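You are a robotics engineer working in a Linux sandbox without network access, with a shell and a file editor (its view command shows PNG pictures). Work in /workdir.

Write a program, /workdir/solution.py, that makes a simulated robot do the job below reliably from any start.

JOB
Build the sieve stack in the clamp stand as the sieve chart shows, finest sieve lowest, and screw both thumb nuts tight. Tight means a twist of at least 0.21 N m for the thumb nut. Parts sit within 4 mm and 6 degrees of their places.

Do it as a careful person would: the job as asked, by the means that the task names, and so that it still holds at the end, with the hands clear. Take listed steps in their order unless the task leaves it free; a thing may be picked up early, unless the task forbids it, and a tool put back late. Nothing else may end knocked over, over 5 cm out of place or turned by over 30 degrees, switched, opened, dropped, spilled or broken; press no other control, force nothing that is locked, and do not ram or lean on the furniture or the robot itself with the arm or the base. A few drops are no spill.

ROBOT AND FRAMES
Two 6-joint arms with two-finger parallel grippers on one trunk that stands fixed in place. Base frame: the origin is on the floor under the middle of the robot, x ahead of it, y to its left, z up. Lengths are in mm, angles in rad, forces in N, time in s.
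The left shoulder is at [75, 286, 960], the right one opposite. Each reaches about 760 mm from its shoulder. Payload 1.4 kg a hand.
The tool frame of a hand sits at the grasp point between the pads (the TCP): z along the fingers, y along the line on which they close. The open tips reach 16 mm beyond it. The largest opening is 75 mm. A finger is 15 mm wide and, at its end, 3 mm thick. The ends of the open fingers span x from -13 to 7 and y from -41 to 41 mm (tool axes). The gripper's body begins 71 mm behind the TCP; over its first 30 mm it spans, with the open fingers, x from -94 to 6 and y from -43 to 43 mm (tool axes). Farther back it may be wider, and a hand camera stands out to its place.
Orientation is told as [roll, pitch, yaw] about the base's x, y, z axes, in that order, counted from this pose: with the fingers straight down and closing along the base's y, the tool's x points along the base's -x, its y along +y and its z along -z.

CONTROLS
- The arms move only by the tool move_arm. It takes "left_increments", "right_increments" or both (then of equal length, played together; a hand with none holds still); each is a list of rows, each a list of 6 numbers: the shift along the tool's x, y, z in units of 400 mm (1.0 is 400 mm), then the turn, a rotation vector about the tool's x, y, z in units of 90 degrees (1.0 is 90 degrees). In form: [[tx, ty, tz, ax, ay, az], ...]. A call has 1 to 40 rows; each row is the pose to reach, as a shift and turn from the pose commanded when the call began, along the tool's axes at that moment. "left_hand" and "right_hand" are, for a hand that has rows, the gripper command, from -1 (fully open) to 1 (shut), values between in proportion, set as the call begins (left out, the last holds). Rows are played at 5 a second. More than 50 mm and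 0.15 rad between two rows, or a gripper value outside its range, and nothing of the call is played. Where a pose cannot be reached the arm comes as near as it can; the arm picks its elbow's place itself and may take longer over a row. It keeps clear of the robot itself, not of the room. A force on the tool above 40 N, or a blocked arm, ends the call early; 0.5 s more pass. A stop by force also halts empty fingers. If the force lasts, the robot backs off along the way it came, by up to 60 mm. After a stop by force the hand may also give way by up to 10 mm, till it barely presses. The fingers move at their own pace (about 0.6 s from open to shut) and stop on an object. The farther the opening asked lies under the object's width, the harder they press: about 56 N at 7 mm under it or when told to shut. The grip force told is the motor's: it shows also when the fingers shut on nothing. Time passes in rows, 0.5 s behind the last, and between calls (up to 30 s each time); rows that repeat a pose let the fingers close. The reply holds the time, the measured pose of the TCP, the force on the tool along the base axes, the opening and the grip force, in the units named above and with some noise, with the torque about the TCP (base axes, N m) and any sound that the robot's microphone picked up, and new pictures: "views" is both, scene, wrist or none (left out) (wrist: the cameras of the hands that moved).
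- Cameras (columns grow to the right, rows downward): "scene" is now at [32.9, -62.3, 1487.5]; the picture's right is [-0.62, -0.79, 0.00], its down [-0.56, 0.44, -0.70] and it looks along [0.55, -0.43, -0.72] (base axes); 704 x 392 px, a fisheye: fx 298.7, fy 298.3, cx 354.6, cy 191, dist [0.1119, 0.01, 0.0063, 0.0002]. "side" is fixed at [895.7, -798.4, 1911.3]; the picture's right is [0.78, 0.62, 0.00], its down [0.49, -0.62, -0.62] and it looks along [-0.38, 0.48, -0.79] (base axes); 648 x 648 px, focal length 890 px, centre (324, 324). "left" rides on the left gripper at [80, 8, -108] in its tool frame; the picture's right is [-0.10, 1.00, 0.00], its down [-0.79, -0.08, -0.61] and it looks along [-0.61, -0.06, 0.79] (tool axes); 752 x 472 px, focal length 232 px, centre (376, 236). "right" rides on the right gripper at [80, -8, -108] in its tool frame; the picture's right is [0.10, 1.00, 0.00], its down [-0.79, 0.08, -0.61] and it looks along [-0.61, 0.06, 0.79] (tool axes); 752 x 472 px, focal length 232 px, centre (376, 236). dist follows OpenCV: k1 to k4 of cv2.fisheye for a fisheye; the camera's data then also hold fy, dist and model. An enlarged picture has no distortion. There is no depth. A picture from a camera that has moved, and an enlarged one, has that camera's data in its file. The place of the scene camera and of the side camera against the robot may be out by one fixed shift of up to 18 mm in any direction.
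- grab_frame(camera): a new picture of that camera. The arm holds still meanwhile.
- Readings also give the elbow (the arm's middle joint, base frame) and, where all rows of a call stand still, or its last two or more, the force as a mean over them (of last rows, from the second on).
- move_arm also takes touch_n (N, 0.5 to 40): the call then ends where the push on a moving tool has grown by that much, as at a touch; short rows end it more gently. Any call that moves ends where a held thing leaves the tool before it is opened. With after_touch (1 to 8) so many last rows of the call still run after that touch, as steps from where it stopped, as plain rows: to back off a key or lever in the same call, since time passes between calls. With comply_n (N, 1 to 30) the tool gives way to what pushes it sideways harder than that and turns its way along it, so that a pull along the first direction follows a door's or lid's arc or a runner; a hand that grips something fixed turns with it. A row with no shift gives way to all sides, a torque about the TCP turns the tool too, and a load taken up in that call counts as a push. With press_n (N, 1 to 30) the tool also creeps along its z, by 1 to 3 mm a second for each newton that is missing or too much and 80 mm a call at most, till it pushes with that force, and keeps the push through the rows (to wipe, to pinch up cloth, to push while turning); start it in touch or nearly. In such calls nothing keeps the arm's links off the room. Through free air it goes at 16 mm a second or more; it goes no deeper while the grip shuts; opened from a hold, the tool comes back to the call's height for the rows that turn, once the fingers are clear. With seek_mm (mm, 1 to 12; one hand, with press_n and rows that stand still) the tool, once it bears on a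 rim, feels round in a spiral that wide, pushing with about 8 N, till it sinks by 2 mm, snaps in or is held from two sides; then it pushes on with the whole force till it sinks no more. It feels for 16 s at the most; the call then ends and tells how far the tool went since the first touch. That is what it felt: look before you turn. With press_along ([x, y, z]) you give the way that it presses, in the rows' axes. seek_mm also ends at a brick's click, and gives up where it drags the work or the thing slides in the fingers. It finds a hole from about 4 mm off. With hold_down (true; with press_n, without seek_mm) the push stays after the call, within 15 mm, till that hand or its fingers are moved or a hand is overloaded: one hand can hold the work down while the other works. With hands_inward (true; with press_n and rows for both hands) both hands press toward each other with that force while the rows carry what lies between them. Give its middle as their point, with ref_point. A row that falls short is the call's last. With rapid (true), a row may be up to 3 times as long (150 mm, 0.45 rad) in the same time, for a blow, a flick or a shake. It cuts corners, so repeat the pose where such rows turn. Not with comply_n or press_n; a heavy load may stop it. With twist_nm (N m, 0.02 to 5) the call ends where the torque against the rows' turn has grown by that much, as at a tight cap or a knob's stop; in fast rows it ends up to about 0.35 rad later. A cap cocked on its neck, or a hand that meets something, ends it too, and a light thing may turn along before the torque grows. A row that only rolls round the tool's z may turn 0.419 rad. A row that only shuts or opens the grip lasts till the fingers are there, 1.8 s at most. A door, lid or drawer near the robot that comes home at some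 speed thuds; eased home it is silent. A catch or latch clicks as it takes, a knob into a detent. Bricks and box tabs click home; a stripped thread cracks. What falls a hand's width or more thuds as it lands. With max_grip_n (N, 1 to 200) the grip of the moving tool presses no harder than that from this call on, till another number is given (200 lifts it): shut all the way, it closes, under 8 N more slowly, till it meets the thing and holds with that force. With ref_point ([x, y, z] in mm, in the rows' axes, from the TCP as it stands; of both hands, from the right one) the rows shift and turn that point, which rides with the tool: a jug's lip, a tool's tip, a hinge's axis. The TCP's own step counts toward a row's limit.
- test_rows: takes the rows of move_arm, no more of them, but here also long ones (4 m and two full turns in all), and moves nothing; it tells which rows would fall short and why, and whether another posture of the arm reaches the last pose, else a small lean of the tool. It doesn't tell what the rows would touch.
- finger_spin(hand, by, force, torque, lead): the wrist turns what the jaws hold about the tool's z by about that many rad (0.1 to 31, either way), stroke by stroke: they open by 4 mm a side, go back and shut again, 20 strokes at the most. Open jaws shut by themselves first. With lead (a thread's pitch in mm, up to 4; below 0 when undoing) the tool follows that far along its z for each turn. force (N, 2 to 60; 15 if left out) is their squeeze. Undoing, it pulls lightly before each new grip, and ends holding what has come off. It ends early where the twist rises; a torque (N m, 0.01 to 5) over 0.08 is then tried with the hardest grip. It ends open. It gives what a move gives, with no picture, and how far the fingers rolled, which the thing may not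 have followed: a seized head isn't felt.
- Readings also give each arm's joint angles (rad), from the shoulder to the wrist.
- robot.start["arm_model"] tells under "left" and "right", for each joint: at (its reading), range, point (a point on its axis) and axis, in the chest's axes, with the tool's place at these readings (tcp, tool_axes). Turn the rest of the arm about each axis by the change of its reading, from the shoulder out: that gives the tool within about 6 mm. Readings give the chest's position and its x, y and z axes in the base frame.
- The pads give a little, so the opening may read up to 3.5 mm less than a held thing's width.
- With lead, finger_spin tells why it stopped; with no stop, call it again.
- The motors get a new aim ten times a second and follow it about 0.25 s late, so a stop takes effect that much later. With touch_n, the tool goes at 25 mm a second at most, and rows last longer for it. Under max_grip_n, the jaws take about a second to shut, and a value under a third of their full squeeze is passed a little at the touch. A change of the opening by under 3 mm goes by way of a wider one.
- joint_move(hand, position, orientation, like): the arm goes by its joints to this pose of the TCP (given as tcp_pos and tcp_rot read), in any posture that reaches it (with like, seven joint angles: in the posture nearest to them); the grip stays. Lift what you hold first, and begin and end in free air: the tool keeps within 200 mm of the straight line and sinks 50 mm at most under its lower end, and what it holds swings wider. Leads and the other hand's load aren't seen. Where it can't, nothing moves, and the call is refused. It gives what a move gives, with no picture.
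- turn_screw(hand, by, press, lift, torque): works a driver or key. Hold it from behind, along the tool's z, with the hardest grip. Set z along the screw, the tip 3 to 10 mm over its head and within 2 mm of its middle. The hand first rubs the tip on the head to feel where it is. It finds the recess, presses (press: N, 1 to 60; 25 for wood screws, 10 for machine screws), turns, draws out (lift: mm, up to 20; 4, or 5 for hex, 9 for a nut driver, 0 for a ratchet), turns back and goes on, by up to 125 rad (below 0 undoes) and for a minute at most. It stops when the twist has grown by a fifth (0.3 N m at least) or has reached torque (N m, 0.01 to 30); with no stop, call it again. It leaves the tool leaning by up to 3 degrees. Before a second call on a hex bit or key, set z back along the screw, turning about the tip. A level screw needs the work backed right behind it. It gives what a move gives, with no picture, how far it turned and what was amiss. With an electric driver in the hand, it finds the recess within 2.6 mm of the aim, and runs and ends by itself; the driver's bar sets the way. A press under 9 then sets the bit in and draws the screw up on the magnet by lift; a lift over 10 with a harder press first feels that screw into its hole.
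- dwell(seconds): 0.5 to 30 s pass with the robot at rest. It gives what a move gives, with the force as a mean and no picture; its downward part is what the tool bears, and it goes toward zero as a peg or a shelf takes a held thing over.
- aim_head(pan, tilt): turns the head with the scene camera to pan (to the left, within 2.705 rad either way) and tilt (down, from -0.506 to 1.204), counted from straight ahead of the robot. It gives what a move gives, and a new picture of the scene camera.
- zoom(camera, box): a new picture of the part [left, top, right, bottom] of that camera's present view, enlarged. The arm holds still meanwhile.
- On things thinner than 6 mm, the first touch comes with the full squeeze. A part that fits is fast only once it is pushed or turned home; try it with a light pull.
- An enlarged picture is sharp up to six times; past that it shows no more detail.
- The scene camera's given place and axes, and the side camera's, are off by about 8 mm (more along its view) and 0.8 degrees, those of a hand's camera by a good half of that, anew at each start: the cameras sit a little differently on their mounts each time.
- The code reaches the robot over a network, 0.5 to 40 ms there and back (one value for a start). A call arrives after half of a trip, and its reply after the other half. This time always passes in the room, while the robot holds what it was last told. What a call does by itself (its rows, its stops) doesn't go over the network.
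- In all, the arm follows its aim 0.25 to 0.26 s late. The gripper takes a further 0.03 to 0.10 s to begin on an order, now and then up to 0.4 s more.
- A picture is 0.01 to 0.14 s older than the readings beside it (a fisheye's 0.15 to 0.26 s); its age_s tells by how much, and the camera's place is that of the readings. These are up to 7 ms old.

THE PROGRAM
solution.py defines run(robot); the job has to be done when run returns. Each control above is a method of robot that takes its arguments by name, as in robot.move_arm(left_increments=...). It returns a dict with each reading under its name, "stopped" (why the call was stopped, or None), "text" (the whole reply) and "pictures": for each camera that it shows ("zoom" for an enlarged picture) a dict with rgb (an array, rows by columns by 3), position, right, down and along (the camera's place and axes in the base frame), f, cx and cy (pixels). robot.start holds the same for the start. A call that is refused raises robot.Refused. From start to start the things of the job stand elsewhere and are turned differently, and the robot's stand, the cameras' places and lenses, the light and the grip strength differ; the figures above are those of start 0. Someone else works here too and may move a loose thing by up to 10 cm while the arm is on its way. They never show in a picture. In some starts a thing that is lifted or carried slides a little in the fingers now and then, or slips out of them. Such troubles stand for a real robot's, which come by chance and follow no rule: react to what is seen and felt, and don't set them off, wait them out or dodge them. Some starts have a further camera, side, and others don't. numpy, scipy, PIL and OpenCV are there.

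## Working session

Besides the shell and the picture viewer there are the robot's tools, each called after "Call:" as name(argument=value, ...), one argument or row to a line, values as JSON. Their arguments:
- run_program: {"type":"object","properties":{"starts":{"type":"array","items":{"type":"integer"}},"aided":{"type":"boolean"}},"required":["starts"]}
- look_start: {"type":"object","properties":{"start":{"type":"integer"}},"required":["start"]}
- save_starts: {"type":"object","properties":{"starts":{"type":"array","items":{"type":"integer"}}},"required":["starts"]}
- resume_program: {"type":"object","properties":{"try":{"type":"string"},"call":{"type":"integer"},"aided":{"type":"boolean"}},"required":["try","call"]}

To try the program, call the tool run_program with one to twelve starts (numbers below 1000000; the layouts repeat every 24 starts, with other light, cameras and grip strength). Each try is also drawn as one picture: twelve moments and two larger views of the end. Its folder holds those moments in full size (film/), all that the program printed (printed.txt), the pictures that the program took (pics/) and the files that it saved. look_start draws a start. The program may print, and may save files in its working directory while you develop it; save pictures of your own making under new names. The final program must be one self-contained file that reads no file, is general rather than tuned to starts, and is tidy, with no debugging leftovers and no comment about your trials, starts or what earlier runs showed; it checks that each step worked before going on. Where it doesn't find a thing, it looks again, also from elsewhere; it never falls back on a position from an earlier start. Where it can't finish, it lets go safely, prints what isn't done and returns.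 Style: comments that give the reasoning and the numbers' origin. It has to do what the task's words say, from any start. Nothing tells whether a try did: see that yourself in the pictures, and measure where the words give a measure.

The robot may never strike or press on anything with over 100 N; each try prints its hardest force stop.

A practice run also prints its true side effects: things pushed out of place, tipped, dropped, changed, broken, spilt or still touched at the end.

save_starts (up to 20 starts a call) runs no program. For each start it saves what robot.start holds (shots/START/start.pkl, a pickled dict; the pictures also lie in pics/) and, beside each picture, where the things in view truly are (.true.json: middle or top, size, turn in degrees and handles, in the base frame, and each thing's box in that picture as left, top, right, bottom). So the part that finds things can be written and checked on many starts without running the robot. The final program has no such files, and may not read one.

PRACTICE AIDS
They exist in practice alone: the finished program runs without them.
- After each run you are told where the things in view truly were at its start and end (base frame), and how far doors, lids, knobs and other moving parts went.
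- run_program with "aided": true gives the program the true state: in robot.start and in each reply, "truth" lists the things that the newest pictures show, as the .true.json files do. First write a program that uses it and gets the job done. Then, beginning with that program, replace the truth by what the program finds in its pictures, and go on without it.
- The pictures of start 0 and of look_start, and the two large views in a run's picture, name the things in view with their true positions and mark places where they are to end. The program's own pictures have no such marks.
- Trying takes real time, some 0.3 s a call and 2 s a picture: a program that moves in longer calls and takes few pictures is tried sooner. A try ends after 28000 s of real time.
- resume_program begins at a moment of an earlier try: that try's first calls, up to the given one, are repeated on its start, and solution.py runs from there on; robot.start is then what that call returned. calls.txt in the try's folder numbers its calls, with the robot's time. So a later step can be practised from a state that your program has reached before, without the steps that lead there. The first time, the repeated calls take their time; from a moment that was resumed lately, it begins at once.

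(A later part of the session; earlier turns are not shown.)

```bash
cd /workdir && cat src/c_vision.py src/d_survey.py
```

```text
# ---------------------------------------------------------------------------
# Seeing: lay a shape's edges onto the edges in a picture.
# ---------------------------------------------------------------------------

DIRECTIONS = 12  # edge directions that the coarse search tells apart
ENOUGH_SUPPORT = 0.42  # an outline laid on mere clutter finds edges along a third of its length


class View:
    """A picture and its pinhole camera; axes holds right, down and along as columns."""

    def __init__(self, rgb, eye, axes, f, centre):
        self.rgb, self.eye, self.axes, self.f, self.centre = rgb, eye, axes, f, np.array(centre, float)
        self.smooth = cv2.GaussianBlur(rgb.astype(np.float32), (0, 0), 0.8)

    @classmethod
    def of(cls, picture, change=(np.zeros(3), LEVEL)):
        axes = turn(turn_vector(np.c_[picture["right"], picture["down"], picture["along"]].astype(float)))
        eye, axes = compose(change, (np.array(picture["position"], float), axes))
        return cls(np.asarray(picture["rgb"]), eye, axes, picture["f"], (picture["cx"], picture["cy"]))

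    def pixels(self, points):
        local = (points - self.eye) @ self.axes
        return self.centre - 0.5 + self.f * local[..., :2] / np.maximum(local[..., 2:], 1.0)

    def shows(self, pixels, border=0):
        return ((pixels >= border) & (pixels <= np.array(self.rgb.shape[1::-1]) - 1 - border)).all(-1)

    def colours(self, pixels):
        grid = pixels.reshape(len(pixels), -1, 2).astype(np.float32)
        found = cv2.remap(self.smooth, grid, None, cv2.INTER_LINEAR, borderMode=cv2.BORDER_REPLICATE)
        return found.reshape(*pixels.shape[:-1], 3)

    def outline(self, pose, points, tangents):
        """Where edge points appear, and the edges' normals there."""
        world = pose[0] + points @ pose[1].T
        pixels = self.pixels(world)
        along = unit(self.pixels(world + 0.1 * tangents @ pose[1].T) - pixels)
        return pixels, along[:, ::-1] * (1, -1)

    def edge_maps(self, scale):
        """For each direction, a shrunken map of how clearly an edge runs that way."""
        small = cv2.resize(self.smooth, None, fx=scale, fy=scale, interpolation=cv2.INTER_AREA)
        small = np.log(small + 20)  # so that edges in the shade count too
        gx, gy = (cv2.Sobel(small, cv2.CV_32F, i, 1 - i, scale=1 / 8) for i in (1, 0))
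        xx, xy, yy = (gx * gx).sum(-1), (gx * gy).sum(-1), (gy * gy).sum(-1)
        slopes = [np.sqrt(np.abs(c * c * xx + 2 * c * s * xy + s * s * yy))
                  for c, s, _ in np.float32([ahead(k * np.pi / DIRECTIONS) for k in range(DIRECTIONS)])]
        maps = []
        for k, across in enumerate(slopes):
            clear = np.maximum(across - 1.5 * slopes[k - DIRECTIONS // 2], 0) / (across + 0.08)
            maps.append(cv2.GaussianBlur(clear, (0, 0), 0.7))
        return maps

    def edge_peaks(self, pixels, normals, span):
        """Offsets and clearness (0 to 1) of all edges within span pixels along each normal."""
        offsets = np.arange(-span - 2, span + 3)
        line = pixels[:, None] + offsets[:, None] * normals[:, None]
        sideways = (normals[:, ::-1] * (1, -1))[:, None]
        profile = sum(self.colours(line + k * sideways) for k in (-1.5, 0, 1.5)) / 3
        slope = norm(profile[:, 2:] - profile[:, :-2]) / 2
        before, here, after = slope[:, :-2], slope[:, 1:-1], slope[:, 2:]
        peak = (here >= before) & (here > after)
        exact = offsets[2:-2] + peak * (after - before) / np.maximum(4 * here - 2 * before - 2 * after, 1e-6)
        contrast = (here / (profile[:, 2:-2].mean(-1) + 25)) ** 2
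        return exact, peak * contrast / (contrast + 0.06 ** 2)


def direction_bins(normals):
    return np.round(bearing(normals.T) * DIRECTIONS / np.pi).astype(int) % DIRECTIONS


class Fit:
    """A pose found in pictures. support is the share of the outline that lies on edges."""

    def __init__(self, pose, support):
        self.pose, self.support = pose, support


def refine(views, shape, pose, guess, spread, others=(), start=1.2):
    """Pull the outline onto the edges near it, from start mm away down to a pixel.
    spread (x, y, z, and turns about them) is how far the truth may lie from guess."""
    support = 0.0
    for stage, width in enumerate(start * np.array([1, 1, 0.7, 0.5, 0.35, 0.25, 0.15, 0.1])):
        if stage in (0, 3):
            outlines = [shape.edges(pose, view.eye, others) for view in views]
            shown = [points[view.shows(view.pixels(pose[0] + points @ pose[1].T))]
                     for view, (points, _) in zip(views, outlines)]
            if sum(map(len, shown)) < 15:
                return Fit(pose, 0.0)
            pivot = np.concatenate(shown).mean(0)
        middle = pose[0] + pose[1] @ pivot
        prior = 1 / np.square(spread)
        matrix = np.diag(prior)
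        pull = prior * np.r_[guess[0] + guess[1] @ pivot - middle, turn_vector(guess[1] @ pose[1].T)]
        matches = []
        for view, (points, tangents) in zip(views, outlines):
            pixels, normals = view.outline(pose, points, tangents)
            inside = view.shows(pixels, 4)
            if not inside.any():
                continue
            pixels, normals, world = pixels[inside], normals[inside], pose[0] + points[inside] @ pose[1].T
            sigma = max(width * view.f / norm(middle - view.eye), 0.9)
            offsets, clearness = view.edge_peaks(pixels, normals, int(2.5 * sigma) + 1)
            share = clearness * np.exp(-0.5 * (offsets / sigma) ** 2)
            matches.append(share.max(1))
            miss = (share * offsets).sum(1) / (share.sum(1) + 1e-9)
            # Neighbouring samples err together, so each counts as good to 2 px only.
            weight = share.max(1) / max(2.0, sigma) ** 2
            moves = [*LEVEL, *(np.cross(axis, world - middle) for axis in LEVEL)]
            rates = np.stack([((view.pixels(world + 1e-3 * m) - pixels) * normals).sum(1) / 1e-3 for m in moves], 1)
            matrix += rates.T @ (rates * weight[:, None])
            pull += rates.T @ (miss * weight)
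        step = np.linalg.solve(matrix, pull)
        axes = turn(step[3:]) @ pose[1]
        pose = middle + step[:3] - axes @ pivot, axes
        support = np.concatenate(matches).mean() if matches else 0.0
    return Fit(pose, support)


def locate(views, shape, guess, reach, tilt=2 * DEG, yaw=0.0, others=(), grain=0.8):
    """Find a shape that lies within reach mm, tilt and yaw of guess. All poses are
    tried in steps of grain mm, and the best ones are then refined."""
    view = views[0]
    points, tangents = shape.edges(guess, view.eye, others)
    inside = view.shows(view.pixels(guess[0] + points @ guess[1].T))
    if inside.sum() < 15:
        return Fit(guess, 0.0)
    every = max(1, inside.sum() // 110)
    points, tangents = points[inside][::every], tangents[inside][::every]
    pivot = points.mean(0)
    size = np.percentile(norm(points - pivot), 90)
    middle = guess[0] + guess[1] @ pivot
    distance = norm(middle - view.eye)
    scale = min(1.0, (middle - view.eye) @ view.axes[:, 2] / view.f / grain)
    maps = np.pad(view.edge_maps(scale), ((0, 0), (1, 1), (1, 1)))

    def steps(limit, step):
        n = int(limit / step + 0.5)
        return np.arange(-n, n + 1) * step

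    # The steps in depth and angle shift the outline's far points by 1.2 and 2 grains.
    shifts = np.array(list(itertools.product(*[steps(reach, grain)] * 2, steps(reach, 1.2 * grain * distance / size))))
    shifts = shifts[norm(shifts) < 1.1 * reach] @ turn_onto(Z, unit(middle - view.eye)).T
    angle = 2 * grain / size
    found = []
    for angles in itertools.product(steps(tilt, angle), steps(tilt, angle), steps(yaw, angle)):
        axes = turn(angles) @ guess[1]
        _, normals = view.outline((middle, axes), points - pivot, tangents)
        x, y, z = (np.float32((middle - view.eye + (points - pivot) @ axes.T) @ view.axes).T[:, :, None]
                   + np.float32(shifts @ view.axes).T[:, None])
        u, v = (np.clip(np.int32(w / z * np.float32(view.f * scale) + np.float32(centre * scale + 1)), 0, n - 1)
                for w, centre, n in zip((x, y), view.centre, maps.shape[:0:-1]))
        scores = maps[direction_bins(normals)[:, None], v, u].mean(0)
        found += [(scores[i], middle + shifts[i], axes) for i in np.argsort(-scores)[:12]]
    found.sort(key=lambda f: -f[0])
    spread = np.r_[[reach / 2] * 3, tilt / 2, tilt / 2, yaw / 2] + 1e-4
    tried, fits = [], []
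    for score, middle, axes in found:
        if len(fits) == 4 or score < 0.75 * found[0][0]:
            break
        if all(norm(middle - other) > 3 * grain for other in tried):
            tried.append(middle)
            fits.append(refine(views, shape, (middle - axes @ pivot, axes), guess, spread, others, 1.3 * grain))
    return max(fits, key=lambda fit: fit.support)


# ---------------------------------------------------------------------------
# Finding the parts with the head camera.
# ---------------------------------------------------------------------------

BENCH_AREA = (240, 720, -620, 420)  # x and y limits: what the arms can reach of a bench ahead
BENCH_HEIGHTS = np.arange(690, 871, 15)  # 15 changes a rim's size in the picture by 2 %

# The chart's order from the bottom up, and the colour of each label band in the shade.
BANDS = {"pan": (10, 8, 6), "0.125 mm sieve": (74, 63, 48), "0.25 mm sieve": (37, 18, 54),
         "0.5 mm sieve": (12, 16, 27), "1 mm sieve": (18, 27, 11), "2 mm sieve": (110, 84, 10),
         "4 mm sieve": (50, 10, 6)}

SHAPES = dict.fromkeys(BANDS, SIEVE) | {"stand": STAND, "lid": LID, "bar": BAR, "sleeve": SLEEVE, "nut": NUT}

# For each shape: the height of the face by which it is spotted from above, and
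# the turn after which it looks the same again.
FACES = {SIEVE: (29, 0), STAND: (16, np.pi), BAR: (12, np.pi), LID: (8, 0), NUT: (15, 0), SLEEVE: (16, 0)}
PLAN_SCALE = 0.55  # the search runs at about 1 px a mm, the head camera's sharpness


class Part:
    def __init__(self, name, shape, pose):
        self.name, self.shape, self.pose = name, shape, pose


def fisheye_pixel(picture, point):
    x, y, z = ((point - picture["position"]) @ picture[k] for k in ("right", "down", "along"))
    angle = np.arctan2(np.hypot(x, y), z)
    angle *= 1 + sum(k * angle ** (2 * i + 2) for i, k in enumerate(picture["dist"]))
    return np.array([picture["cx"], picture["cy"]]) + picture["f"] * angle * unit(np.array([x, y]))


def plan_view(tiles, height):
    """Join pictures from one eye into one that looks straight down, at 1.6 px a mm
    on the given level. In it every level circle is a true circle."""
    k, eye, (x0, x1, y0, y1) = 1.6, tiles[0].eye, BENCH_AREA
    size = int(k * (y1 - y0)), int(k * (x1 - x0))
    u, v = np.meshgrid(np.linspace(0, size[0], 3), np.linspace(0, size[1], 3))
    marks = np.stack([x1 - (v + 0.5) / k, y1 - (u + 0.5) / k, 0 * u + height], -1).reshape(-1, 3)
    total = 0
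    for tile in tiles:
        rows, columns = (np.minimum(np.arange(n), np.arange(n)[::-1]) for n in tile.rgb.shape[:2])
        fade = np.minimum(np.minimum.outer(rows, columns), 60).astype(np.float32)[..., None]
        warp = cv2.findHomography(tile.pixels(marks), np.c_[u.ravel(), v.ravel()])[0]
        total = total + cv2.warpPerspective(np.dstack([tile.rgb * fade, fade]), warp, size)
    return View(total[..., :3] / (total[..., 3:] + 1e-6), eye, np.c_[-Y, -X, -Z],
                k * (eye[2] - height), (k * (y1 - eye[1]), k * (x1 - eye[0])))


def slide_scores(maps, pixels, normals, span):
    """The mean edge clearness under an outline, for every shift of it up to span (x, y)."""
    height, width = maps[0].shape
    total = np.zeros((2 * span[1] + 1, 2 * span[0] + 1), np.float32)
    for (u, v), k in zip((np.round(pixels).astype(int) - span).tolist(), direction_bins(normals)):
        u0, v0, u1, v1 = max(u, 0), max(v, 0), min(u + total.shape[1], width), min(v + total.shape[0], height)
        if u0 < u1 and v0 < v1:
            total[v0 - v:v1 - v, u0 - u:u1 - u] += maps[k][v0:v1, u0:u1]
    return total / max(len(pixels), 1)


def peaks(scores, count, apart):
    """The best local maxima of a map, as (score, (x, y))."""
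    v, u = np.nonzero(scores >= np.maximum(cv2.dilate(scores, np.ones((2 * apart + 1,) * 2)), 1e-3))
    return [(scores[v[i], u[i]], np.array([u[i], v[i]])) for i in np.argsort(-scores[v, u])[:count]]


def spot(view, maps, shape, bench, count):
    """Likely poses of a shape on the bench, best first, by its face seen from above."""
    (face, period), scale = FACES[shape], PLAN_SCALE
    points, tangents = shape.edges((np.zeros(3), LEVEL), 1e4 * Z)
    on_face = np.abs(points[:, 2] - face) < 2.1
    middle = np.array([np.mean(BENCH_AREA[:2]), np.mean(BENCH_AREA[2:]), bench])
    span = np.array(maps[0].shape[::-1]) // 2
    mm = (view.eye[2] - bench - face) / view.f / scale
    found = []
    for yaw in np.arange(0, period + 1e-6, 2 * DEG):
        pixels, normals = view.outline((middle, turn(Z * yaw)), points[on_face][::2], tangents[on_face][::2])
        for score, at in peaks(slide_scores(maps, (pixels + 0.5) * scale - 0.5, normals, span), count, 5):
            found.append((score, (middle + view.axes[:, :2] @ (at - span) * mm, turn(Z * yaw))))
    return sorted(found, key=lambda f: -f[0])[:count]


def wall_colours(view, shape, pose, radius, heights):
    """Colours of a round part's near wall at this radius and these heights."""
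    facing = bearing((view.eye - pose[0]) @ pose[1])
    points = pose[0] + np.array([radius * ahead(facing + a) + z * Z
                                 for a in np.linspace(-1, 1, 31) for z in heights]) @ pose[1].T
    pixels = view.pixels(points)
    pixels = pixels[~shape.hides(pose, points, view.eye) & view.shows(pixels)]
    return view.colours(pixels) if len(pixels) else np.full((1, 3), 128.0)


def band_mismatch(view, pose, names):
    """How unlike the named sieves' colours a band is. Hue counts more than
    brightness, and only the best quarter counts, as lettering covers much of it."""
    band = wall_colours(view, SIEVE, pose, 27.4, (13.5, 15, 17, 19, 21, 22.5))
    apart = np.log(band + 12)[:, None] - np.log(np.array([BANDS[name] for name in names]) + 12)
    brighter = apart.mean(-1)
    return np.percentile(np.hypot(norm(apart - brighter[..., None]), 0.45 * brighter), 25, axis=0)


def colour_suits(view, shape, pose):
    """Lid and nuts are brass, with far less blue than the bench; sleeves are black."""
    if shape is SLEEVE:
        return np.median(wall_colours(view, shape, pose, 10, (5, 8, 11))) < 70
    if shape in (LID, NUT):
        wall = (12, (12, 15, 18)) if shape is LID else (14, (8, 10, 12))
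        red, _, blue = np.median(wall_colours(view, shape, pose, *wall), 0)
        return blue < 0.42 * red
    return True


def bench_height(tiles):
    """The rims' known size tells how far away the bench is."""
    view = plan_view(tiles, BENCH_HEIGHTS.mean())
    maps = view.edge_maps(PLAN_SCALE)
    rims = max((spot(view, maps, SIEVE, height, 5) for height in BENCH_HEIGHTS),
               key=lambda rims: sum(score for score, _ in rims))
    return np.median([refine([view], SIEVE, pose, pose, (20, 20, 20, 1e-4, 1e-4, 1e-4)).pose[0][2]
                      for _, pose in rims])


def find_parts(tiles, bench, names, known):
    """Those of the named parts that stand upright on the bench, apart from the known ones."""
    view = plan_view(tiles, bench)
    maps = view.edge_maps(PLAN_SCALE)
    parts = []
    for shape, (_, period) in FACES.items():
        wanted = [name for name in names if SHAPES[name] is shape]
        spread = (3, 3, 0.1, 1e-4, 1e-4, 1e-4 + 0.01 * period)
        likely = spot(view, maps, shape, bench, 5 if period else len(wanted) + 16) if wanted else []
        found = []
        for fit in sorted((refine([view], shape, pose, pose, spread) for _, pose in likely), key=lambda f: -f.support):
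            middle = fit.pose[0][None] + 8 * Z
            taken = any(norm(fit.pose[0] - p.pose[0]) < 18 or p.shape.hides(p.pose, middle, view.eye)[0]
                        for p in known + parts + found)
            if (len(found) < len(wanted) and not taken and fit.support > ENOUGH_SUPPORT
                    and colour_suits(view, shape, fit.pose)):
                found.append(Part(wanted[0], shape, fit.pose))
        if shape is SIEVE and found:
            for i, j in zip(*linear_sum_assignment([band_mismatch(view, p.pose, wanted) for p in found])):
                found[i].name = wanted[j]
        parts += found
    return parts
```

```bash
cd /workdir && cat src/e_arm.py src/f_plan.py
```

```text
# ---------------------------------------------------------------------------
# The arms: reach, clearance, moves and the hand's camera.
# ---------------------------------------------------------------------------

# Link lengths from robot.start["arm_model"]: the first joint's place, then the
# offset to the shoulder, upper arm, cranked forearm, wrist, hand, and the TCP
# beside the hand's axis.
ARM_BASE = np.array([60.0, 300.0, 960.0])
SHOULDER, UPPER_ARM, FOREARM, CRANK = 20.0, 264.0, np.hypot(245, 60), np.arctan2(60, 245)
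WRIST, HAND, TCP_ASIDE = 73.95, 166.4, 44.0
JOINT_LIMITS = np.array([(-1.53, 2.06), (0.0, 3.05), (-1.536, 1.536), (-1.536, 1.536), (-2.06, 2.06)])
WIDEST = 75.0


def posture(base, pose):
    """The six joint angles for a pose, and how many mm more the arm could stretch."""
    position, axes = pose
    wrist = position - HAND * axes[:, 2] - TCP_ASIDE * axes[:, 0] - base
    out = unit(flat(wrist))
    across = np.cross(Z, out)
    link = unit(axes[:, 2] - (axes[:, 2] @ across) * across)
    x, z = (wrist - WRIST * link) @ out - SHOULDER, (wrist - WRIST * link)[2]
    bend = np.arccos(np.clip((x * x + z * z - UPPER_ARM ** 2 - FOREARM ** 2) / (2 * UPPER_ARM * FOREARM), -1, 1))
    lift = np.arctan2(x, z) - np.arctan2(FOREARM * np.sin(bend), UPPER_ARM + FOREARM * np.cos(bend))
    unrolled = np.cross(across, link)
    joints = [bearing(out), lift, bend + CRANK, wrap(np.arctan2(link @ out, link[2]) - lift - bend - CRANK),
              np.arcsin(np.clip(axes[:, 2] @ across, -1, 1)),
              np.arctan2(np.cross(unrolled, axes[:, 0]) @ axes[:, 2], unrolled @ axes[:, 0])]
    return np.array(joints), UPPER_ARM + FOREARM - np.hypot(x, z)


def reach_margin(base, pose):
    """How far, in mm, a pose lies inside the arm's range; a joint's 0.01 rad counts as 1 mm."""
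    joints, stretch = posture(base, pose)
    return min(stretch, 100 * np.minimum(joints[1:] - JOINT_LIMITS[:, 0], JOINT_LIMITS[:, 1] - joints[1:]).min())


@functools.cache
def hand_balls(side, gap):
    """Balls (x, y, z, radius) in the tool frame that cover the hand; the camera comes first."""
    balls = [(92, 9 * side, -122, 15)] + [(x, side * x / 10, -126, 8) for x in range(0, 80, 12)]
    balls += [(x, y, -86, 15) for x in (-79, -55, -33, -9) for y in (-28, 0, 28)]
    balls += [(-TCP_ASIDE, 0, z, 36) for z in (-125, -155, -185, -215)]
    backs, depths, thicknesses = np.array(FINGER[4:0:-1]).T
    for z in range(-65, 17, 9):
        back, thick = np.interp(z, depths, backs), np.interp(z, depths, thicknesses)
        balls += [(x, s * (gap / 2 + y), z, 0.5) for x in np.linspace(back, 7, int(2.7 - back / 10))
                  for y in (0, thick) for s in (-1, 1)]
    return np.array(balls)


def posts_of(parts):
    """Upright cylinders (x, y, top, radius) that cover these parts."""
    return np.array([(*(p.pose[0] + p.pose[1] @ (x, y, top)), radius)
                     for p in parts for x, y, radius, top in p.shape.posts]).reshape(-1, 4)


def between(a, b, step=20.0, angle=0.1):
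    """Evenly spaced poses after a, up to b."""
    rotation = turn_vector(b[1] @ a[1].T)
    n = int(max(norm(b[0] - a[0]) / step, norm(rotation) / angle)) + 1
    return [(a[0] + (b[0] - a[0]) * k / n, turn(rotation * k / n) @ a[1]) for k in range(1, n + 1)]


def moved(pose, shift):
    return pose[0] + shift, pose[1]


def heading(axes):
    """The yaw of a hand."""
    return bearing(np.cross(axes[:, 1], Z))


class Arm:
    """One arm with its hand and camera. Poses are in the frame in which the parts were
    found; the readings differ from it by offset and skew, which the camera keeps up to date."""

    def __init__(self, robot, name):
        self.robot, self.name = robot, name
        self.side = 1 if name == "left" else -1
        self.base = ARM_BASE * (1, self.side, 1)
        self.offset, self.skew = np.zeros(3), LEVEL
        self.mount, self.calibrated = (np.zeros(3), LEVEL), False
        self.held = self.hold = None  # the part in the hand, and its pose in the tool frame
        self.taken_at = None  # where that part stood, and the offset and skew there
        self.free_height = 0.0  # the hand must rise to this before it may go anywhere else
        self.read(robot.start)
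        self.aim = self.reading
        self.opening = WIDEST
        self.camera = View.of(robot.start["pictures"][name], inverse(self.reading))

    def read(self, reply):
        self.reading = (np.array(reply[self.name + "_tcp_pos"], float),
                        Rotation.from_euler("xyz", reply[self.name + "_tcp_rot"]).as_matrix() @ FINGERS_DOWN)
        self.gap = reply[self.name + "_finger_gap"]
        self.torque = reply[self.name + "_wrist_torque"][2]

    @property
    def pose(self):
        return self.reading[0] - self.offset, self.reading[1] @ self.skew

    def as_read(self, pose):
        return pose[0] + self.offset, pose[1] @ self.skew.T

    def reach(self, poses):
        return min(reach_margin(self.base, self.as_read(pose)) for pose in poses)

    def clearances(self, poses, gap, posts, bench, load=None):
        """For each pose, how far the hand and its load (shape, hold) stay from the
        posts, and the camera, which hangs under a tilted hand, from the bench."""
        balls = hand_balls(self.side, round(gap))
        if load:
            rim = [(*compose(load[1], (x * X + y * Y + radius * ahead(a), LEVEL))[0], 2)
                   for x, y, radius, _ in load[0].posts for a in np.arange(0, 2 * np.pi, 8 / radius)]
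            balls = np.r_[balls, rim]
        found = []
        for position, axes in poses:
            at = position + balls[:, :3] @ axes.T
            aside = norm(at[:, None, :2] - posts[:, :2]) - posts[:, 3]
            over = at[:, None, 2] - posts[:, 2]
            apart = np.where((aside > 0) & (over > 0), np.hypot(aside, over), np.maximum(aside, over))
            found.append((apart - balls[:, 3:]).min(initial=at[0, 2] - balls[0, 3] - bench))
        return np.array(found)

    def play(self, aims, opening=None, **options):
        """Command these poses, one a row. Returns why the arm stopped, if it did."""
        if opening is not None:
            self.opening = opening
            options[self.name + "_hand"] = 1 - 2 * opening / WIDEST
        for first in range(0, len(aims), 40):
            steps = [compose(inverse(self.aim), aim) for aim in aims[first:first + 40]]
            options[self.name + "_increments"] = [np.r_[shift / 400, turn_vector(axes) / (90 * DEG)].tolist()
                                                  for shift, axes in steps]
            reply = self.robot.move_arm(**options)
            self.read(reply)
            short = any("out of reach" in key for key in reply)
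            # After a stop the robot takes the pose that it got to as its command.
            self.aim = self.reading if reply["stopped"] or short else aims[first + len(steps) - 1]
            if reply["stopped"]:
                return reply["stopped"]
        return None

    def move(self, *poses, opening=None, step=25.0):
        """Go through these poses in straight lines, and check that the hand got there."""
        aims = [self.aim]
        for pose in poses:
            aims += between(aims[-1], self.as_read(pose), step, 0.11)
        stopped = self.play(aims[1:] + aims[-1:], opening)
        if stopped or norm(self.pose[0] - poses[-1][0]) > 25:
            raise Trouble(f"the {self.name} arm stopped short ({stopped or 'out of reach'})")

    def set_opening(self, opening):
        self.play([self.aim] * 3, opening, max_grip_n=200)

    def holding(self):
        low, high = GRIPS[self.held.shape][2]
        return low < self.gap < high

    def nudge(self, goal):
        """Add what the hand still lacks to its command. The joints stick and then
        jump within 3 or 4 mm, so only 70 % of the last 5 mm is asked for. The command
        stays within 25 mm of the goal, so that a blocked hand presses with under 30 N."""
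        position, axes = self.as_read(goal)
        lack, rotation = position - self.reading[0], turn_vector(axes @ self.reading[1].T)
        aim = (position + at_most(self.aim[0] + lack - 0.3 * at_most(lack, 5) - position, 25),
               turn(rotation - 0.75 * at_most(rotation, DEG)) @ self.aim[1])
        stopped = self.play(between(self.aim, aim, 12.0, 0.08) + [aim])
        if stopped:
            raise Trouble(f"the {self.name} arm stopped short ({stopped})")

    def settle(self, goal, aside=1.0, up=2.0, tries=5):
        """Bring the hand within these distances of goal."""
        for _ in range(tries):
            lack = goal[0] - self.pose[0]
            if norm(lack[:2]) < aside and abs(lack[2]) < up and norm(turn_vector(goal[1] @ self.pose[1].T)) < 1.2 * DEG:
                break
            self.nudge(goal)

    def rise(self):
        self.settle(moved(self.pose, max(0, self.free_height - self.pose[0][2]) * Z), 5, 6, 3)

    def lower(self, goal, step):
        """Sink to goal in steps, keeping over it. Ends early where the command has gone
        12 mm down with the hand left behind: more than friction explains, and under 15 N."""
        behind = 0.0
        for _ in range(40):
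            above = (self.pose[0] - goal[0])[2]
            if above < 0.6 or behind > 12:
                break
            lead = (self.reading[0] - self.aim[0])[2]
            self.nudge(moved(goal, (above - np.clip(above, 2.5, step)) * Z))
            behind = max(0.0, behind + (self.reading[0] - self.aim[0])[2] - lead)

    def route(self, goal, posts, bench):
        """Poses that lead to goal: straight if that is free, else drawn back or lifted on the way."""
        start = self.pose
        load = self.held and (self.held.shape, self.hold)
        gap = max(self.gap, self.opening)

        def drawn(pose, back, up):
            return moved(pose, up * Z - back * unit(flat(pose[0] - self.base)))

        high = max(start[0][2], goal[0][2])
        middle = between(start, goal, norm(goal[0] - start[0]) * 0.6 + 1e-6, 9)[0]
        routes = [[goal], [moved(start, (high - start[0][2]) * Z), moved(goal, (high - goal[0][2]) * Z), goal]]
        for back, up in itertools.product((0, 50, 100, 150, 200, -50), (0, 40, 80)):
            routes += [[drawn(middle, back, up), goal], [drawn(start, back, up), goal], [drawn(goal, back, up), goal],
                       [drawn(start, back, up), drawn(goal, back, up), goal]]
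        wanted = min(25, self.clearances([start, goal], gap, posts, bench, load).min() - 2)
        best, most = None, min(6, wanted - 2)
        for route in routes:
            poses = [p for a, b in itertools.pairwise([start, *route]) for p in between(a, b)]
            if self.reach(poses) > min(3, self.reach([start, goal]) - 1):
                free = self.clearances(poses, gap, posts, bench, load).min()
                if free > most:
                    best, most = route, free
                if free > wanted:
                    break
        if best is None or self.reach([goal]) < 0:
            raise Trouble(f"the {self.name} arm has no free way")
        return best

    def outline(self, shape, pose):
        """Points on the edges that a shape would show to the camera."""
        return pose[0] + shape.edges(pose, self.camera_pose()[0])[0] @ pose[1].T

    def view(self, points, margin):
        """An enlarged picture that shows these points, as far as the camera can, with margin mm around them."""
        to_camera = compose(self.mount, inverse(self.pose))
        points = to_camera[0] + points @ to_camera[1].T
        points = points[self.camera.shows(self.camera.pixels(points))]
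        if not len(points):
            raise Trouble(f"the {self.name} hand's camera looks past its work")
        pixels = self.camera.pixels(points)
        size = np.array(self.camera.rgb.shape[1::-1])
        border = margin * self.camera.f / ((points - self.camera.eye) @ self.camera.axes[:, 2:])
        low, high = np.maximum((pixels - border).min(0), 0), np.minimum((pixels + border).max(0), size)
        half = size / 2 * np.clip(((high - low) / size).max(), 1 / 6, 0.98)
        middle = np.clip((low + high) / 2, half + 1, size - half - 1)
        box = np.r_[middle - half, middle + half].round().astype(int).tolist()
        picture = self.robot.zoom(camera=self.name, box=box)["pictures"]["zoom"]
        view = View.of(picture)
        # The picture's own camera pose is the freshest reading of the arm.
        self.reading = compose((view.eye, view.axes), inverse((self.camera.eye, self.camera.axes)))
        view.eye, view.axes = self.camera_pose()
        return view

    def camera_pose(self):
        return compose(compose(self.pose, inverse(self.mount)), (self.camera.eye, self.camera.axes))

    def calibrate_camera(self):
        """The camera sits up to 15 mm from where it is told; the open fingertips show where.
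        Where they do not stand out, the hand is turned to put something else behind them."""
        for yaw in (0, -30, 60, -90):
            if self.calibrated:
                return
            if yaw:
                self.move((self.pose[0], turn(Z * yaw * DEG * self.side) @ self.pose[1]))
            tips = self.pose[0] + np.array([(7, 45, 16), (-18, -45, -12)]) @ self.pose[1].T
            fit = locate([self.view(tips, 20)], FINGERTIPS, self.pose, 20, 0.5 * DEG, 0.5 * DEG, grain=0.5)
            if fit.support > 0.75:
                self.mount, self.calibrated = compose(inverse(self.pose), fit.pose), True
        if not self.calibrated:
            raise Trouble(f"the {self.name} hand's camera does not make out its fingertips")

    def in_the_way(self):
        """What rides with the hand and hides things from its camera."""
        load = [(self.held.shape, compose(self.pose, self.hold))] if self.held else []
        return [(gripper(self.gap), self.pose)] + load

    def correct(self, seen, true):
        """Take it that a thing seen at one pose truly has the other: the hand is off by as much."""
        position, axes = compose(compose(true, inverse(seen)), self.pose)
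        self.offset, self.skew = self.reading[0] - position, self.reading[1].T @ axes


# ---------------------------------------------------------------------------
# Planning: which arm takes a part, and how the hand is turned at both ends.
# ---------------------------------------------------------------------------

# For each shape: the opening that leaves it free, the one that holds it, the
# range that the opening reads when it is held, and the fingertips' height on it.
# A sieve is held from inside by spreading the fingers: around it they would not
# pass between the rods.
GRIPS = {SIEVE: (15, 42, (26, 40), 8.5), LID: (48, 0, (19, 26), 10.5), BAR: (48, 0, (20, 27), 2.5),
         SLEEVE: (44, 0, (15, 22), 3.5), NUT: (50, 0, (23, 30), 3.5)}

# The top of the stand is in reach of a tilted hand only, but beyond 52 degrees
# the camera under the hand would meet the bench.
BENCH_TILTS = np.arange(32, 53, 2) * DEG
LEVEL_TILTS = np.arange(72, 91, 2) * DEG
HOVER = 45.0  # this far over a part the fingertips clear it, wherever it truly is
LIFT_OUT = 33.0  # takes the fingertips 11 mm over the rim of the sieve that they were in


def grip_on(shape, tilt):
    """The hand's pose in the frame of a part that it holds, heading along the part's x.
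    The fingertips' lowest corners lie on the part's axis, so the pads bear along its height."""
    axes = hand_axes(0, tilt)
    corner = axes @ (7, 0, 16)
    position = GRIPS[shape][3] * Z - corner
    if shape is SIEVE:
        position[0] = -1.0  # the fingers' edges then meet the rim evenly, ahead and behind
    elif tilt > BENCH_TILTS[-1]:
        position[0] = -22.0  # keeps the bar's near end out of the gripper's body
    return position, axes


def standing(position, yaw):
    return position, turn(Z * yaw)


class Carry:
    """A way to move a part: ease is the room, in mm, that its tightest spot leaves."""

    def __init__(self, ease, arm, tilt, pick_yaw, place_yaw):
        self.ease, self.arm, self.tilt, self.pick_yaw, self.place_yaw = ease, arm, tilt, pick_yaw, place_yaw


class End:
    """One end of a carry: the part's position, the hand's possible headings (any, if
    None), the heights over it that the hand must reach, and the posts around it."""

    def __init__(self, position, yaws, heights, posts):
        self.position, self.yaws, self.heights, self.posts = position, yaws, heights, posts

    def best_yaw(self, arm, shape, tilt, bench):
        """(ease, yaw) of the best heading. More than 14 mm of room gains nothing,
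        and then the heading straight out from the shoulder wins."""
        straight = bearing(self.position - arm.base)
        options = []
        for yaw in straight + np.arange(-70, 71, 7) * DEG if self.yaws is None else self.yaws:
            hand = compose(standing(self.position, yaw), grip_on(shape, tilt))
            poses = [moved(hand, height * Z) for height in self.heights]
            ease = min(arm.reach(poses) - 4, 14)
            if ease > 0:
                ease = min(ease, 1.6 * arm.clearances(poses[:1], max(GRIPS[shape][:2]) - 6, self.posts, bench)[0])
            options.append((ease - 2 * abs(wrap(yaw - straight)), yaw))
        return max(options)


def plan_carry(arms, shape, pick, place, bench, tilts=BENCH_TILTS):
    """The easiest way from one end to the other. The part stays level, so the tilt is the same at both."""
    carries = []
    for arm, tilt in itertools.product(arms, tilts):
        eases, yaws = zip(*(end.best_yaw(arm, shape, tilt, bench) for end in (pick, place)))
        ease = min(eases) + 0.1 * max(eases) - 0.2 * abs(tilt - tilts[3]) / DEG
        carries.append(Carry(ease, arm, tilt, *yaws))
    return max(carries, key=lambda carry: carry.ease)
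```

```bash
cd /workdir && cat src/g_job.py
```

```text
# ---------------------------------------------------------------------------
# Building the stack.
# ---------------------------------------------------------------------------

# Each part's seat in the stand's frame, in the chart's order.
SEATS = ([(name, (PLATE_TOP + level * PITCH) * Z) for level, name in enumerate(BANDS)]
         + [("lid", LID_SEAT * Z), ("bar", BAR_SEAT * Z)]
         + [(name, x * X + z * Z) for name, z in (("sleeve", SLEEVE_SEAT), ("nut", THREAD_START))
            for x in (-ROD_X, ROD_X)])

# How far over its seat a part is still engaged with what is under it.
ENGAGED = {SIEVE: SPIGOT, LID: SPIGOT, BAR: ROD_TOP - BAR_SEAT, SLEEVE: ROD_TOP - SLEEVE_SEAT,
           NUT: ROD_TOP - THREAD_START}


class Job:
    """What is known of the bench, and the steps that fit the parts."""

    def __init__(self, robot):
        self.robot = robot
        self.arms = [Arm(robot, "left"), Arm(robot, "right")]
        self.working = None  # the arm that is not parked
        self.bench = None
        self.stand = None  # its shape grows with each part that is fitted
        self.at_stand = {}  # each arm's offset and skew when it last saw the stand
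        self.to_fit = list(SEATS)
        self.fitted = []  # the parts on their seats, with poses in the stand's frame
        self.loose = []
        self.last_left = None  # a part where it was last brought, in the stand's frame
        self.spots = []  # where sieves have stood: places that surely are bench

    # -- getting about --

    def posts(self, without=None):
        return posts_of([p for p in [self.stand, *self.loose] if p and p is not without])

    def facing(self):
        """The heading that goes in between the rods."""
        return wrap(bearing(self.stand.pose[1][:, 1]), np.pi)

    def travel(self, arm, goal, opening=None):
        if self.working not in (None, arm):
            self.park(self.working)
        self.working, arm.free_height = arm, 0
        arm.move(*arm.route(goal, self.posts(), self.bench or 0), opening=opening)

    def park(self, arm):
        """Beside the shoulder, out of the head camera's view and of the other arm's way."""
        pose = np.array([170, 450 * arm.side, 1000]) - arm.offset, hand_axes(54 * DEG * arm.side, 0)
        self.travel(arm, pose, WIDEST)
        self.working = None

    def park_all(self):
        for arm in self.arms:
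            self.park(arm)

    def back_out(self):
        """After a step has failed: lift the hand free, and put its load back where it was taken."""
        arm = self.working
        if arm:
            arm.rise()
            if arm.held:
                pose, arm.offset, arm.skew = arm.taken_at
                self.set_down(arm, pose)

    # -- looking --

    def head_tiles(self, pan):
        """Enlarged pictures of the bench; 130 px of the fisheye are about 350 mm there."""
        picture = self.robot.aim_head(pan=pan, tilt=0.95)["pictures"]["scene"]
        tiles = []
        for x, y in itertools.product((380, 600), (300, 40, -220, -480)):
            middle = np.clip(fisheye_pixel(picture, np.array([x, y, BENCH_HEIGHTS.mean()])), 66,
                             np.array(picture["rgb"].shape[1::-1]) - 66)
            box = np.r_[middle - 65, middle + 65].astype(int).tolist()
            tiles.append(View.of(self.robot.zoom(camera="scene", box=box)["pictures"]["zoom"]))
        return tiles

    def survey(self):
        """Find the stand and all parts that are not yet fitted, and let each hand find the stand."""
        self.park_all()
        for pan in (-0.12, 0.15, -0.4):
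            tiles = self.head_tiles(pan)
            self.bench = self.bench if self.stand else bench_height(tiles)
            for seen in find_parts(tiles, self.bench, ["stand"], []):
                # With its x always to the left, each seat stays the same from look to look.
                self.stand = Part("stand", STAND, standing(seen.pose[0], bearing(seen.pose[1][:, 0]) % np.pi))
            if self.stand:
                break
        else:
            raise Trouble("the stand is not to be seen")
        self.assemble()
        self.loose = find_parts(tiles, self.bench, [name for name, _ in self.to_fit], [self.stand])
        self.spots = self.spots or [p.pose[0] for p in self.loose if p.shape is SIEVE]
        left, self.last_left = self.last_left, None
        if left and left.name in self.missing():
            self.loose.append(Part(left.name, left.shape, compose(self.stand.pose, left.pose)))
        for arm in self.arms:
            arm.calibrate_camera()
            self.meet_stand(arm)
            if self.missing():
                self.look_from_hand(arm)

    def missing(self):
        return list((Counter(name for name, _ in self.to_fit) - Counter(p.name for p in self.loose)).elements())

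    def assemble(self, without=None):
        self.stand.shape = STAND
        for part in self.fitted:
            if part is not without:
                self.stand.shape = self.stand.shape.joined(part.shape, part.pose[0])

    def meet_stand(self, arm):
        """A first look at the stand, from so far that no error of the arm matters."""
        facing = self.facing()
        self.travel(arm, (self.stand.pose[0] - 150 * ahead(facing) + 150 * Z, hand_axes(facing, 50 * DEG)))
        self.sight_stand(arm, 45)
        self.sight_stand(arm, 12)

    def look_from_hand(self, arm):
        """Look for the missing parts from beside the stand, past what may hide them from the head."""
        beside = self.stand.pose[0] + 150 * arm.side * Y
        self.travel(arm, (beside - 130 * X + 160 * Z, hand_axes(0, 10 * DEG)))
        self.sight_stand(arm, 30)
        tiles = [arm.view(beside + [(x, y, 0)], 90) for x, y in itertools.product((-100, 80), (-110, 110))]
        self.loose += find_parts(tiles, self.bench, self.missing(), [self.stand, *self.loose])

    def hiding(self, arm, part):
        """What may hide a part from the hand's camera."""
        return arm.in_the_way() + [(p.shape, p.pose) for p in [self.stand, *self.loose]
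                                   if p is not part and norm(flat(p.pose[0] - part.pose[0])) < 150]

    def sight_part(self, arm, part, reach):
        """Look at a loose part and bring the hand's pose and the part's into agreement."""
        view = arm.view(arm.outline(part.shape, part.pose), reach + 3)
        grain = max(0.45 * part.shape.step, reach / 30)
        angle = (1 + reach / 10) * DEG
        fit = locate([view], part.shape, part.pose, reach, angle, angle * (part.shape is BAR),
                     self.hiding(arm, part), grain * (1 + (part.shape is BAR)))
        if fit.support < ENOUGH_SUPPORT:
            raise Trouble(f"the {part.name} is not where it was seen before")
        # Height, tilt and up to 12 mm sideways are the arm's errors; more means that the part lies elsewhere.
        shift = flat(fit.pose[0] - part.pose[0])
        part.pose = standing(part.pose[0] + unit(shift) * max(0, norm(shift) - 12), bearing(fit.pose[1][:, 0]))
        arm.correct(fit.pose, part.pose)

    def sight_stand(self, arm, reach, seat=None):
        """Look at the stand, all of it or the level of one seat, and at the hand's load.
        Corrects the hand's pose by the stand and returns the picture."""
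        stand = self.stand
        points = arm.outline(stand.shape, stand.pose)
        if seat:
            points = points[np.abs(points[:, 2] - seat[0][2] + 10) < 55]
        if arm.held:
            points = np.r_[points, arm.outline(arm.held.shape, compose(arm.pose, arm.hold))]
        for reach in (reach, reach + 20):
            view = arm.view(points, reach)
            angle = min(1 + reach / 7, 6) * DEG
            fit = locate([view], stand.shape, stand.pose, reach, angle, angle, self.hiding(arm, stand),
                         0.5 + reach / 20)
            if fit.support > ENOUGH_SUPPORT:
                arm.correct(fit.pose, stand.pose)
                view.eye, view.axes = arm.camera_pose()
                self.at_stand[arm] = arm.offset, arm.skew
                return view
        raise Trouble(f"the {arm.name} hand's camera does not find the stand")

    def sight_load(self, arm, reach, views=None):
        """See how the part lies in the fingers; it may have slid since the last look."""
        part = arm.held
        if not arm.holding():
            arm.held = None
            raise Trouble(f"the {part.name} is not in the fingers, which read {arm.gap:.0f} mm")
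        for reach in (reach, 14):
            views = views or [arm.view(arm.outline(part.shape, compose(arm.pose, arm.hold)), reach + 3)]
            fit = locate(views, part.shape, compose(arm.pose, arm.hold), reach, reach * DEG,
                         reach / 3 * DEG * (part.shape is BAR),
                         [(gripper(arm.gap), arm.pose), (self.stand.shape, self.stand.pose)],
                         (0.45 if reach < 14 else 0.7) * part.shape.step)
            if fit.support > ENOUGH_SUPPORT:
                arm.hold = compose(inverse(arm.pose), fit.pose)
                return
            views = None
        raise Trouble(f"the {part.name} does not lie in the fingers as it was taken")

    def sight_rod(self, arm, wide, tip):
        """The stack has some play against the rods, so they alone, and a close look
        at this tip, have the last word. Returns that picture."""
        close = arm.view(tip + np.outer((-14, 18), Z), 6)
        stack = Shape(self.stand.shape.bodies[len(RODS.bodies):], 1.0)
        fit = locate([wide, close], RODS, self.stand.pose, 3, 0.6 * DEG, 2 * DEG,
                     arm.in_the_way() + [(stack, self.stand.pose)], 0.6)
        if fit.support > ENOUGH_SUPPORT:
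            arm.correct(fit.pose, self.stand.pose)
            wide.eye, wide.axes = close.eye, close.axes = arm.camera_pose()
        return close

    def sight_fit(self, arm, seat, engaged):
        """How far the held part is from its seat: the bar at its worse hole, all else at its axis."""
        holes = np.outer((-ROD_X, ROD_X) if arm.held.shape is BAR else 0, X)
        views = [self.sight_stand(arm, 7, seat)]
        if engaged > SPIGOT:
            views.append(self.sight_rod(arm, views[0], seat[0] + seat[1] @ holes[-1] + engaged * Z))
        self.sight_load(arm, 3, views)
        position, axes = compose(arm.pose, arm.hold)
        return max(position - seat[0] + holes @ (axes - seat[1]).T, key=lambda miss: norm(miss[:2]))

    # -- carrying --

    def pick(self, carry, part):
        arm, shape = carry.arm, part.shape
        free, holding, _, _ = GRIPS[shape]
        grip = grip_on(shape, carry.tilt)
        part.pose = standing(part.pose[0], carry.pick_yaw)
        # A level hand comes in along the bar, from beyond its end, and sees it from below.
        level = carry.tilt in LEVEL_TILTS
        approach = -1.8 * ahead(carry.pick_yaw) if level else Z

        def before(distance):
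            return moved(compose(part.pose, grip), distance * approach)

        self.travel(arm, before(HOVER + 10), free)
        arm.free_height = before(0)[0][2] + HOVER + 10
        if level:
            self.sight_stand(arm, 25)
        self.sight_part(arm, part, 8 if level else 25)
        arm.settle(before(28), 1.5, 4)
        self.sight_part(arm, part, 7)
        arm.nudge(before(12))
        arm.settle(before(0), 1.2, 1.2)
        self.sight_part(arm, part, 5)
        arm.settle(before(0), 1.2, 1.2)
        arm.set_opening(holding)
        self.loose.remove(part)
        arm.held, arm.hold = part, compose(inverse(arm.pose), part.pose)
        arm.taken_at = part.pose, arm.offset, arm.skew
        arm.rise()
        self.sight_load(arm, 6)

    def set_down(self, arm, pose):
        """Stand the load at this pose, by feel, and lift the hand clear of it."""
        goal = compose(pose, inverse(arm.hold))
        self.travel(arm, moved(goal, HOVER * Z))
        arm.free_height = goal[0][2] + HOVER + 10
        arm.lower(moved(goal, -20 * Z), 8)
        self.release(arm, pose)
        arm.rise()

    def release(self, arm, pose):
        part, arm.held = arm.held, None
        part.pose = pose
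        self.loose.append(part)
        self.note_left(part, pose)
        arm.set_opening(GRIPS[part.shape][0])

    def note_left(self, part, pose):
        self.last_left = Part(part.name, part.shape, compose(inverse(self.stand.pose), pose))

    def bring_over(self, arm, seat, engaged):
        """Hold the part level and 4 mm clear over its seat. The joints' play moves
        it by a mm or so at each step, so the demand eases from look to look."""
        self.sight_fit(arm, seat, engaged)
        for tolerance in np.linspace(0.8, 1.8, 6) * (1 if arm.held.shape is NUT else 1.4):
            arm.settle(compose(moved(seat, (engaged + 4) * Z), inverse(arm.hold)), 0.8, 2)
            if norm(self.sight_fit(arm, seat, engaged)[:2]) < tolerance:
                return
        raise Trouble(f"the {arm.held.name} does not come to rest over its seat")

    def set_on_stand(self, carry, position, engaged):
        arm, part = carry.arm, carry.arm.held
        seat = standing(position, carry.place_yaw)

        def over(height, back=0):
            return compose(moved(seat, height * Z - back * ahead(self.facing())), inverse(arm.hold))

        # A level hand's camera looks upward, and sees enough of the stand to find it
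        # only from below the seat. It then keeps it in sight in short stages.
        level = carry.tilt in LEVEL_TILTS
        arm.offset, arm.skew = self.at_stand[arm]
        self.travel(arm, over(-25, 80) if level else over(engaged + 22, 70))
        self.sight_load(arm, 6, [self.sight_stand(arm, 30 if level else 20)])
        for height, back in ((-10, 70), (engaged - 15, 60), (engaged + 8, 35)) if level else ():
            arm.settle(over(height, back), 4, 4)
            self.sight_stand(arm, 10)
        arm.settle(over(engaged + 13, 35 if level else 65), 6, 4)
        arm.nudge(over(engaged + 12))
        arm.free_height = over(engaged + 12)[0][2]
        self.note_left(part, seat)
        for _ in range(3):
            self.bring_over(arm, seat, engaged)
            arm.lower(over(0), 6)
            # More than half way in, a part is surely guided and drops the rest by itself.
            miss = self.sight_fit(arm, seat, 0) if arm.holding() else np.zeros(3)
            if miss[2] < max(2.5, engaged / 2) and norm(miss[:2]) < 6:
                break
            arm.rise()
        else:
            raise Trouble(f"the {part.name} stops {norm(miss):.0f} mm from its seat")
        self.release(arm, seat)
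        arm.settle(moved(arm.pose, (LIFT_OUT if part.shape is SIEVE else 6) * Z), 4, 4)
        arm.nudge(moved(arm.pose, -85 * ahead(heading(arm.pose[1]))))
        arm.free_height = 0

    def check_seated(self, arm, part, at):
        """With the hand clear, see that the part sits on its seat, and count it to the stand."""
        for _ in range(2):
            view = self.sight_stand(arm, 12)
            fit = locate([view], part.shape, part.pose, 5, 6 * DEG, 0, self.hiding(arm, part), 0.45 * part.shape.step)
            miss = fit.pose[0] - part.pose[0]
            if fit.support > ENOUGH_SUPPORT and norm(miss) < 3.5 and lean(fit.pose[1]) < 5 * DEG:
                self.loose.remove(part)
                self.fitted.append(Part(part.name, part.shape, (at + flat(miss @ self.stand.pose[1]), LEVEL)))
                self.last_left = None
                return self.assemble()
            arm.nudge(moved(arm.pose, -15 * ahead(heading(arm.pose[1]))))
        raise Trouble(f"the {part.name} does not sit on its seat")

    # -- choosing the way --

    def fit_next(self):
        name, at = self.to_fit[0]
        position = compose(self.stand.pose, (at, LEVEL))[0]
        candidates = [p for p in self.loose if p.name == name]
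        if not candidates:
            raise Trouble(f"the {name} is not to be seen")
        # One that is left on the stand must be put right before another of its kind comes.
        candidates = [p for p in candidates if self.on_stand(p)] or candidates
        carry, part = (self.carry_for_bar if name == "bar" else self.carry_for)(candidates, position)
        self.pick(carry, part)
        self.set_on_stand(carry, position, ENGAGED[part.shape])
        self.check_seated(carry.arm, part, at)
        self.to_fit.pop(0)

    def on_stand(self, part):
        return part.pose[0][2] > self.bench + PLATE_TOP / 2

    def end_at(self, part):
        along = bearing(part.pose[1][:, 0])
        return End(part.pose[0], (along, along + np.pi) if part.shape is BAR else None, (0, HOVER + 10),
                   self.posts(part))

    def carry_for(self, candidates, position):
        """The easiest carry to a seat, and its part. Where no arm reaches both, the
        part is first stood on a free spot from which the other arm can take it."""
        shape = candidates[0].shape
        yaws = self.facing() + np.arange(-24, 25, 4) * DEG if shape is SIEVE else None
        seat = End(position, yaws, (ENGAGED[shape] + 13, 0, LIFT_OUT * (shape is SIEVE)), self.posts())
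        direct, part = max(((plan_carry(self.arms, shape, self.end_at(p), seat, self.bench), p) for p in candidates),
                           key=lambda option: option[0].ease)
        relays = []
        for spot in self.spots if direct.ease < 3 else ():
            if all(norm(spot - p.pose[0]) > 80 for p in [self.stand, *self.loose]):
                stop = End(spot, None, (0, HOVER + 10), self.posts(part))
                legs = [plan_carry(self.arms, shape, *ends, self.bench)
                        for ends in ((self.end_at(part), stop), (stop, seat))]
                relays.append((min(leg.ease for leg in legs), spot, legs))
        ease, spot, legs = max(relays, key=lambda relay: relay[0], default=(-np.inf, None, None))
        if ease < direct.ease + 2:
            return direct, part
        self.pick(legs[0], part)
        self.set_down(legs[0].arm, standing(spot, legs[0].place_yaw))
        return legs[1], part

    def carry_for_bar(self, candidates, position):
        """Only a nearly level hand can hold the bar along the rods' line over their tips, and
        such a hand cannot reach down to the bench. So the bar is first laid on the lid's knob,
        across the rods' line. Returns the carry from there onto the rods."""
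        bar, = candidates
        posts, facing = self.posts(bar), self.facing()
        heights = ENGAGED[BAR] + 15, 0

        def onto_rods(*yaws):
            rods = End(position, (facing - 90 * DEG, facing + 90 * DEG), heights, posts)
            return plan_carry(self.arms, BAR, End(position, yaws, heights, posts), rods, self.bench, LEVEL_TILTS)

        def onto_knob(yaw):
            return plan_carry(self.arms, BAR, self.end_at(bar), End(position, [yaw], (15, 0), posts), self.bench)

        if self.on_stand(bar):
            return onto_rods(*self.end_at(bar).yaws), bar
        lay, thread = max(((onto_knob(yaw), onto_rods(yaw)) for yaw in facing + np.arange(-40, 41, 10) * DEG),
                          key=lambda pair: min(carry.ease for carry in pair))
        self.pick(lay, bar)
        self.set_on_stand(lay, position, 0)
        return thread, bar
```

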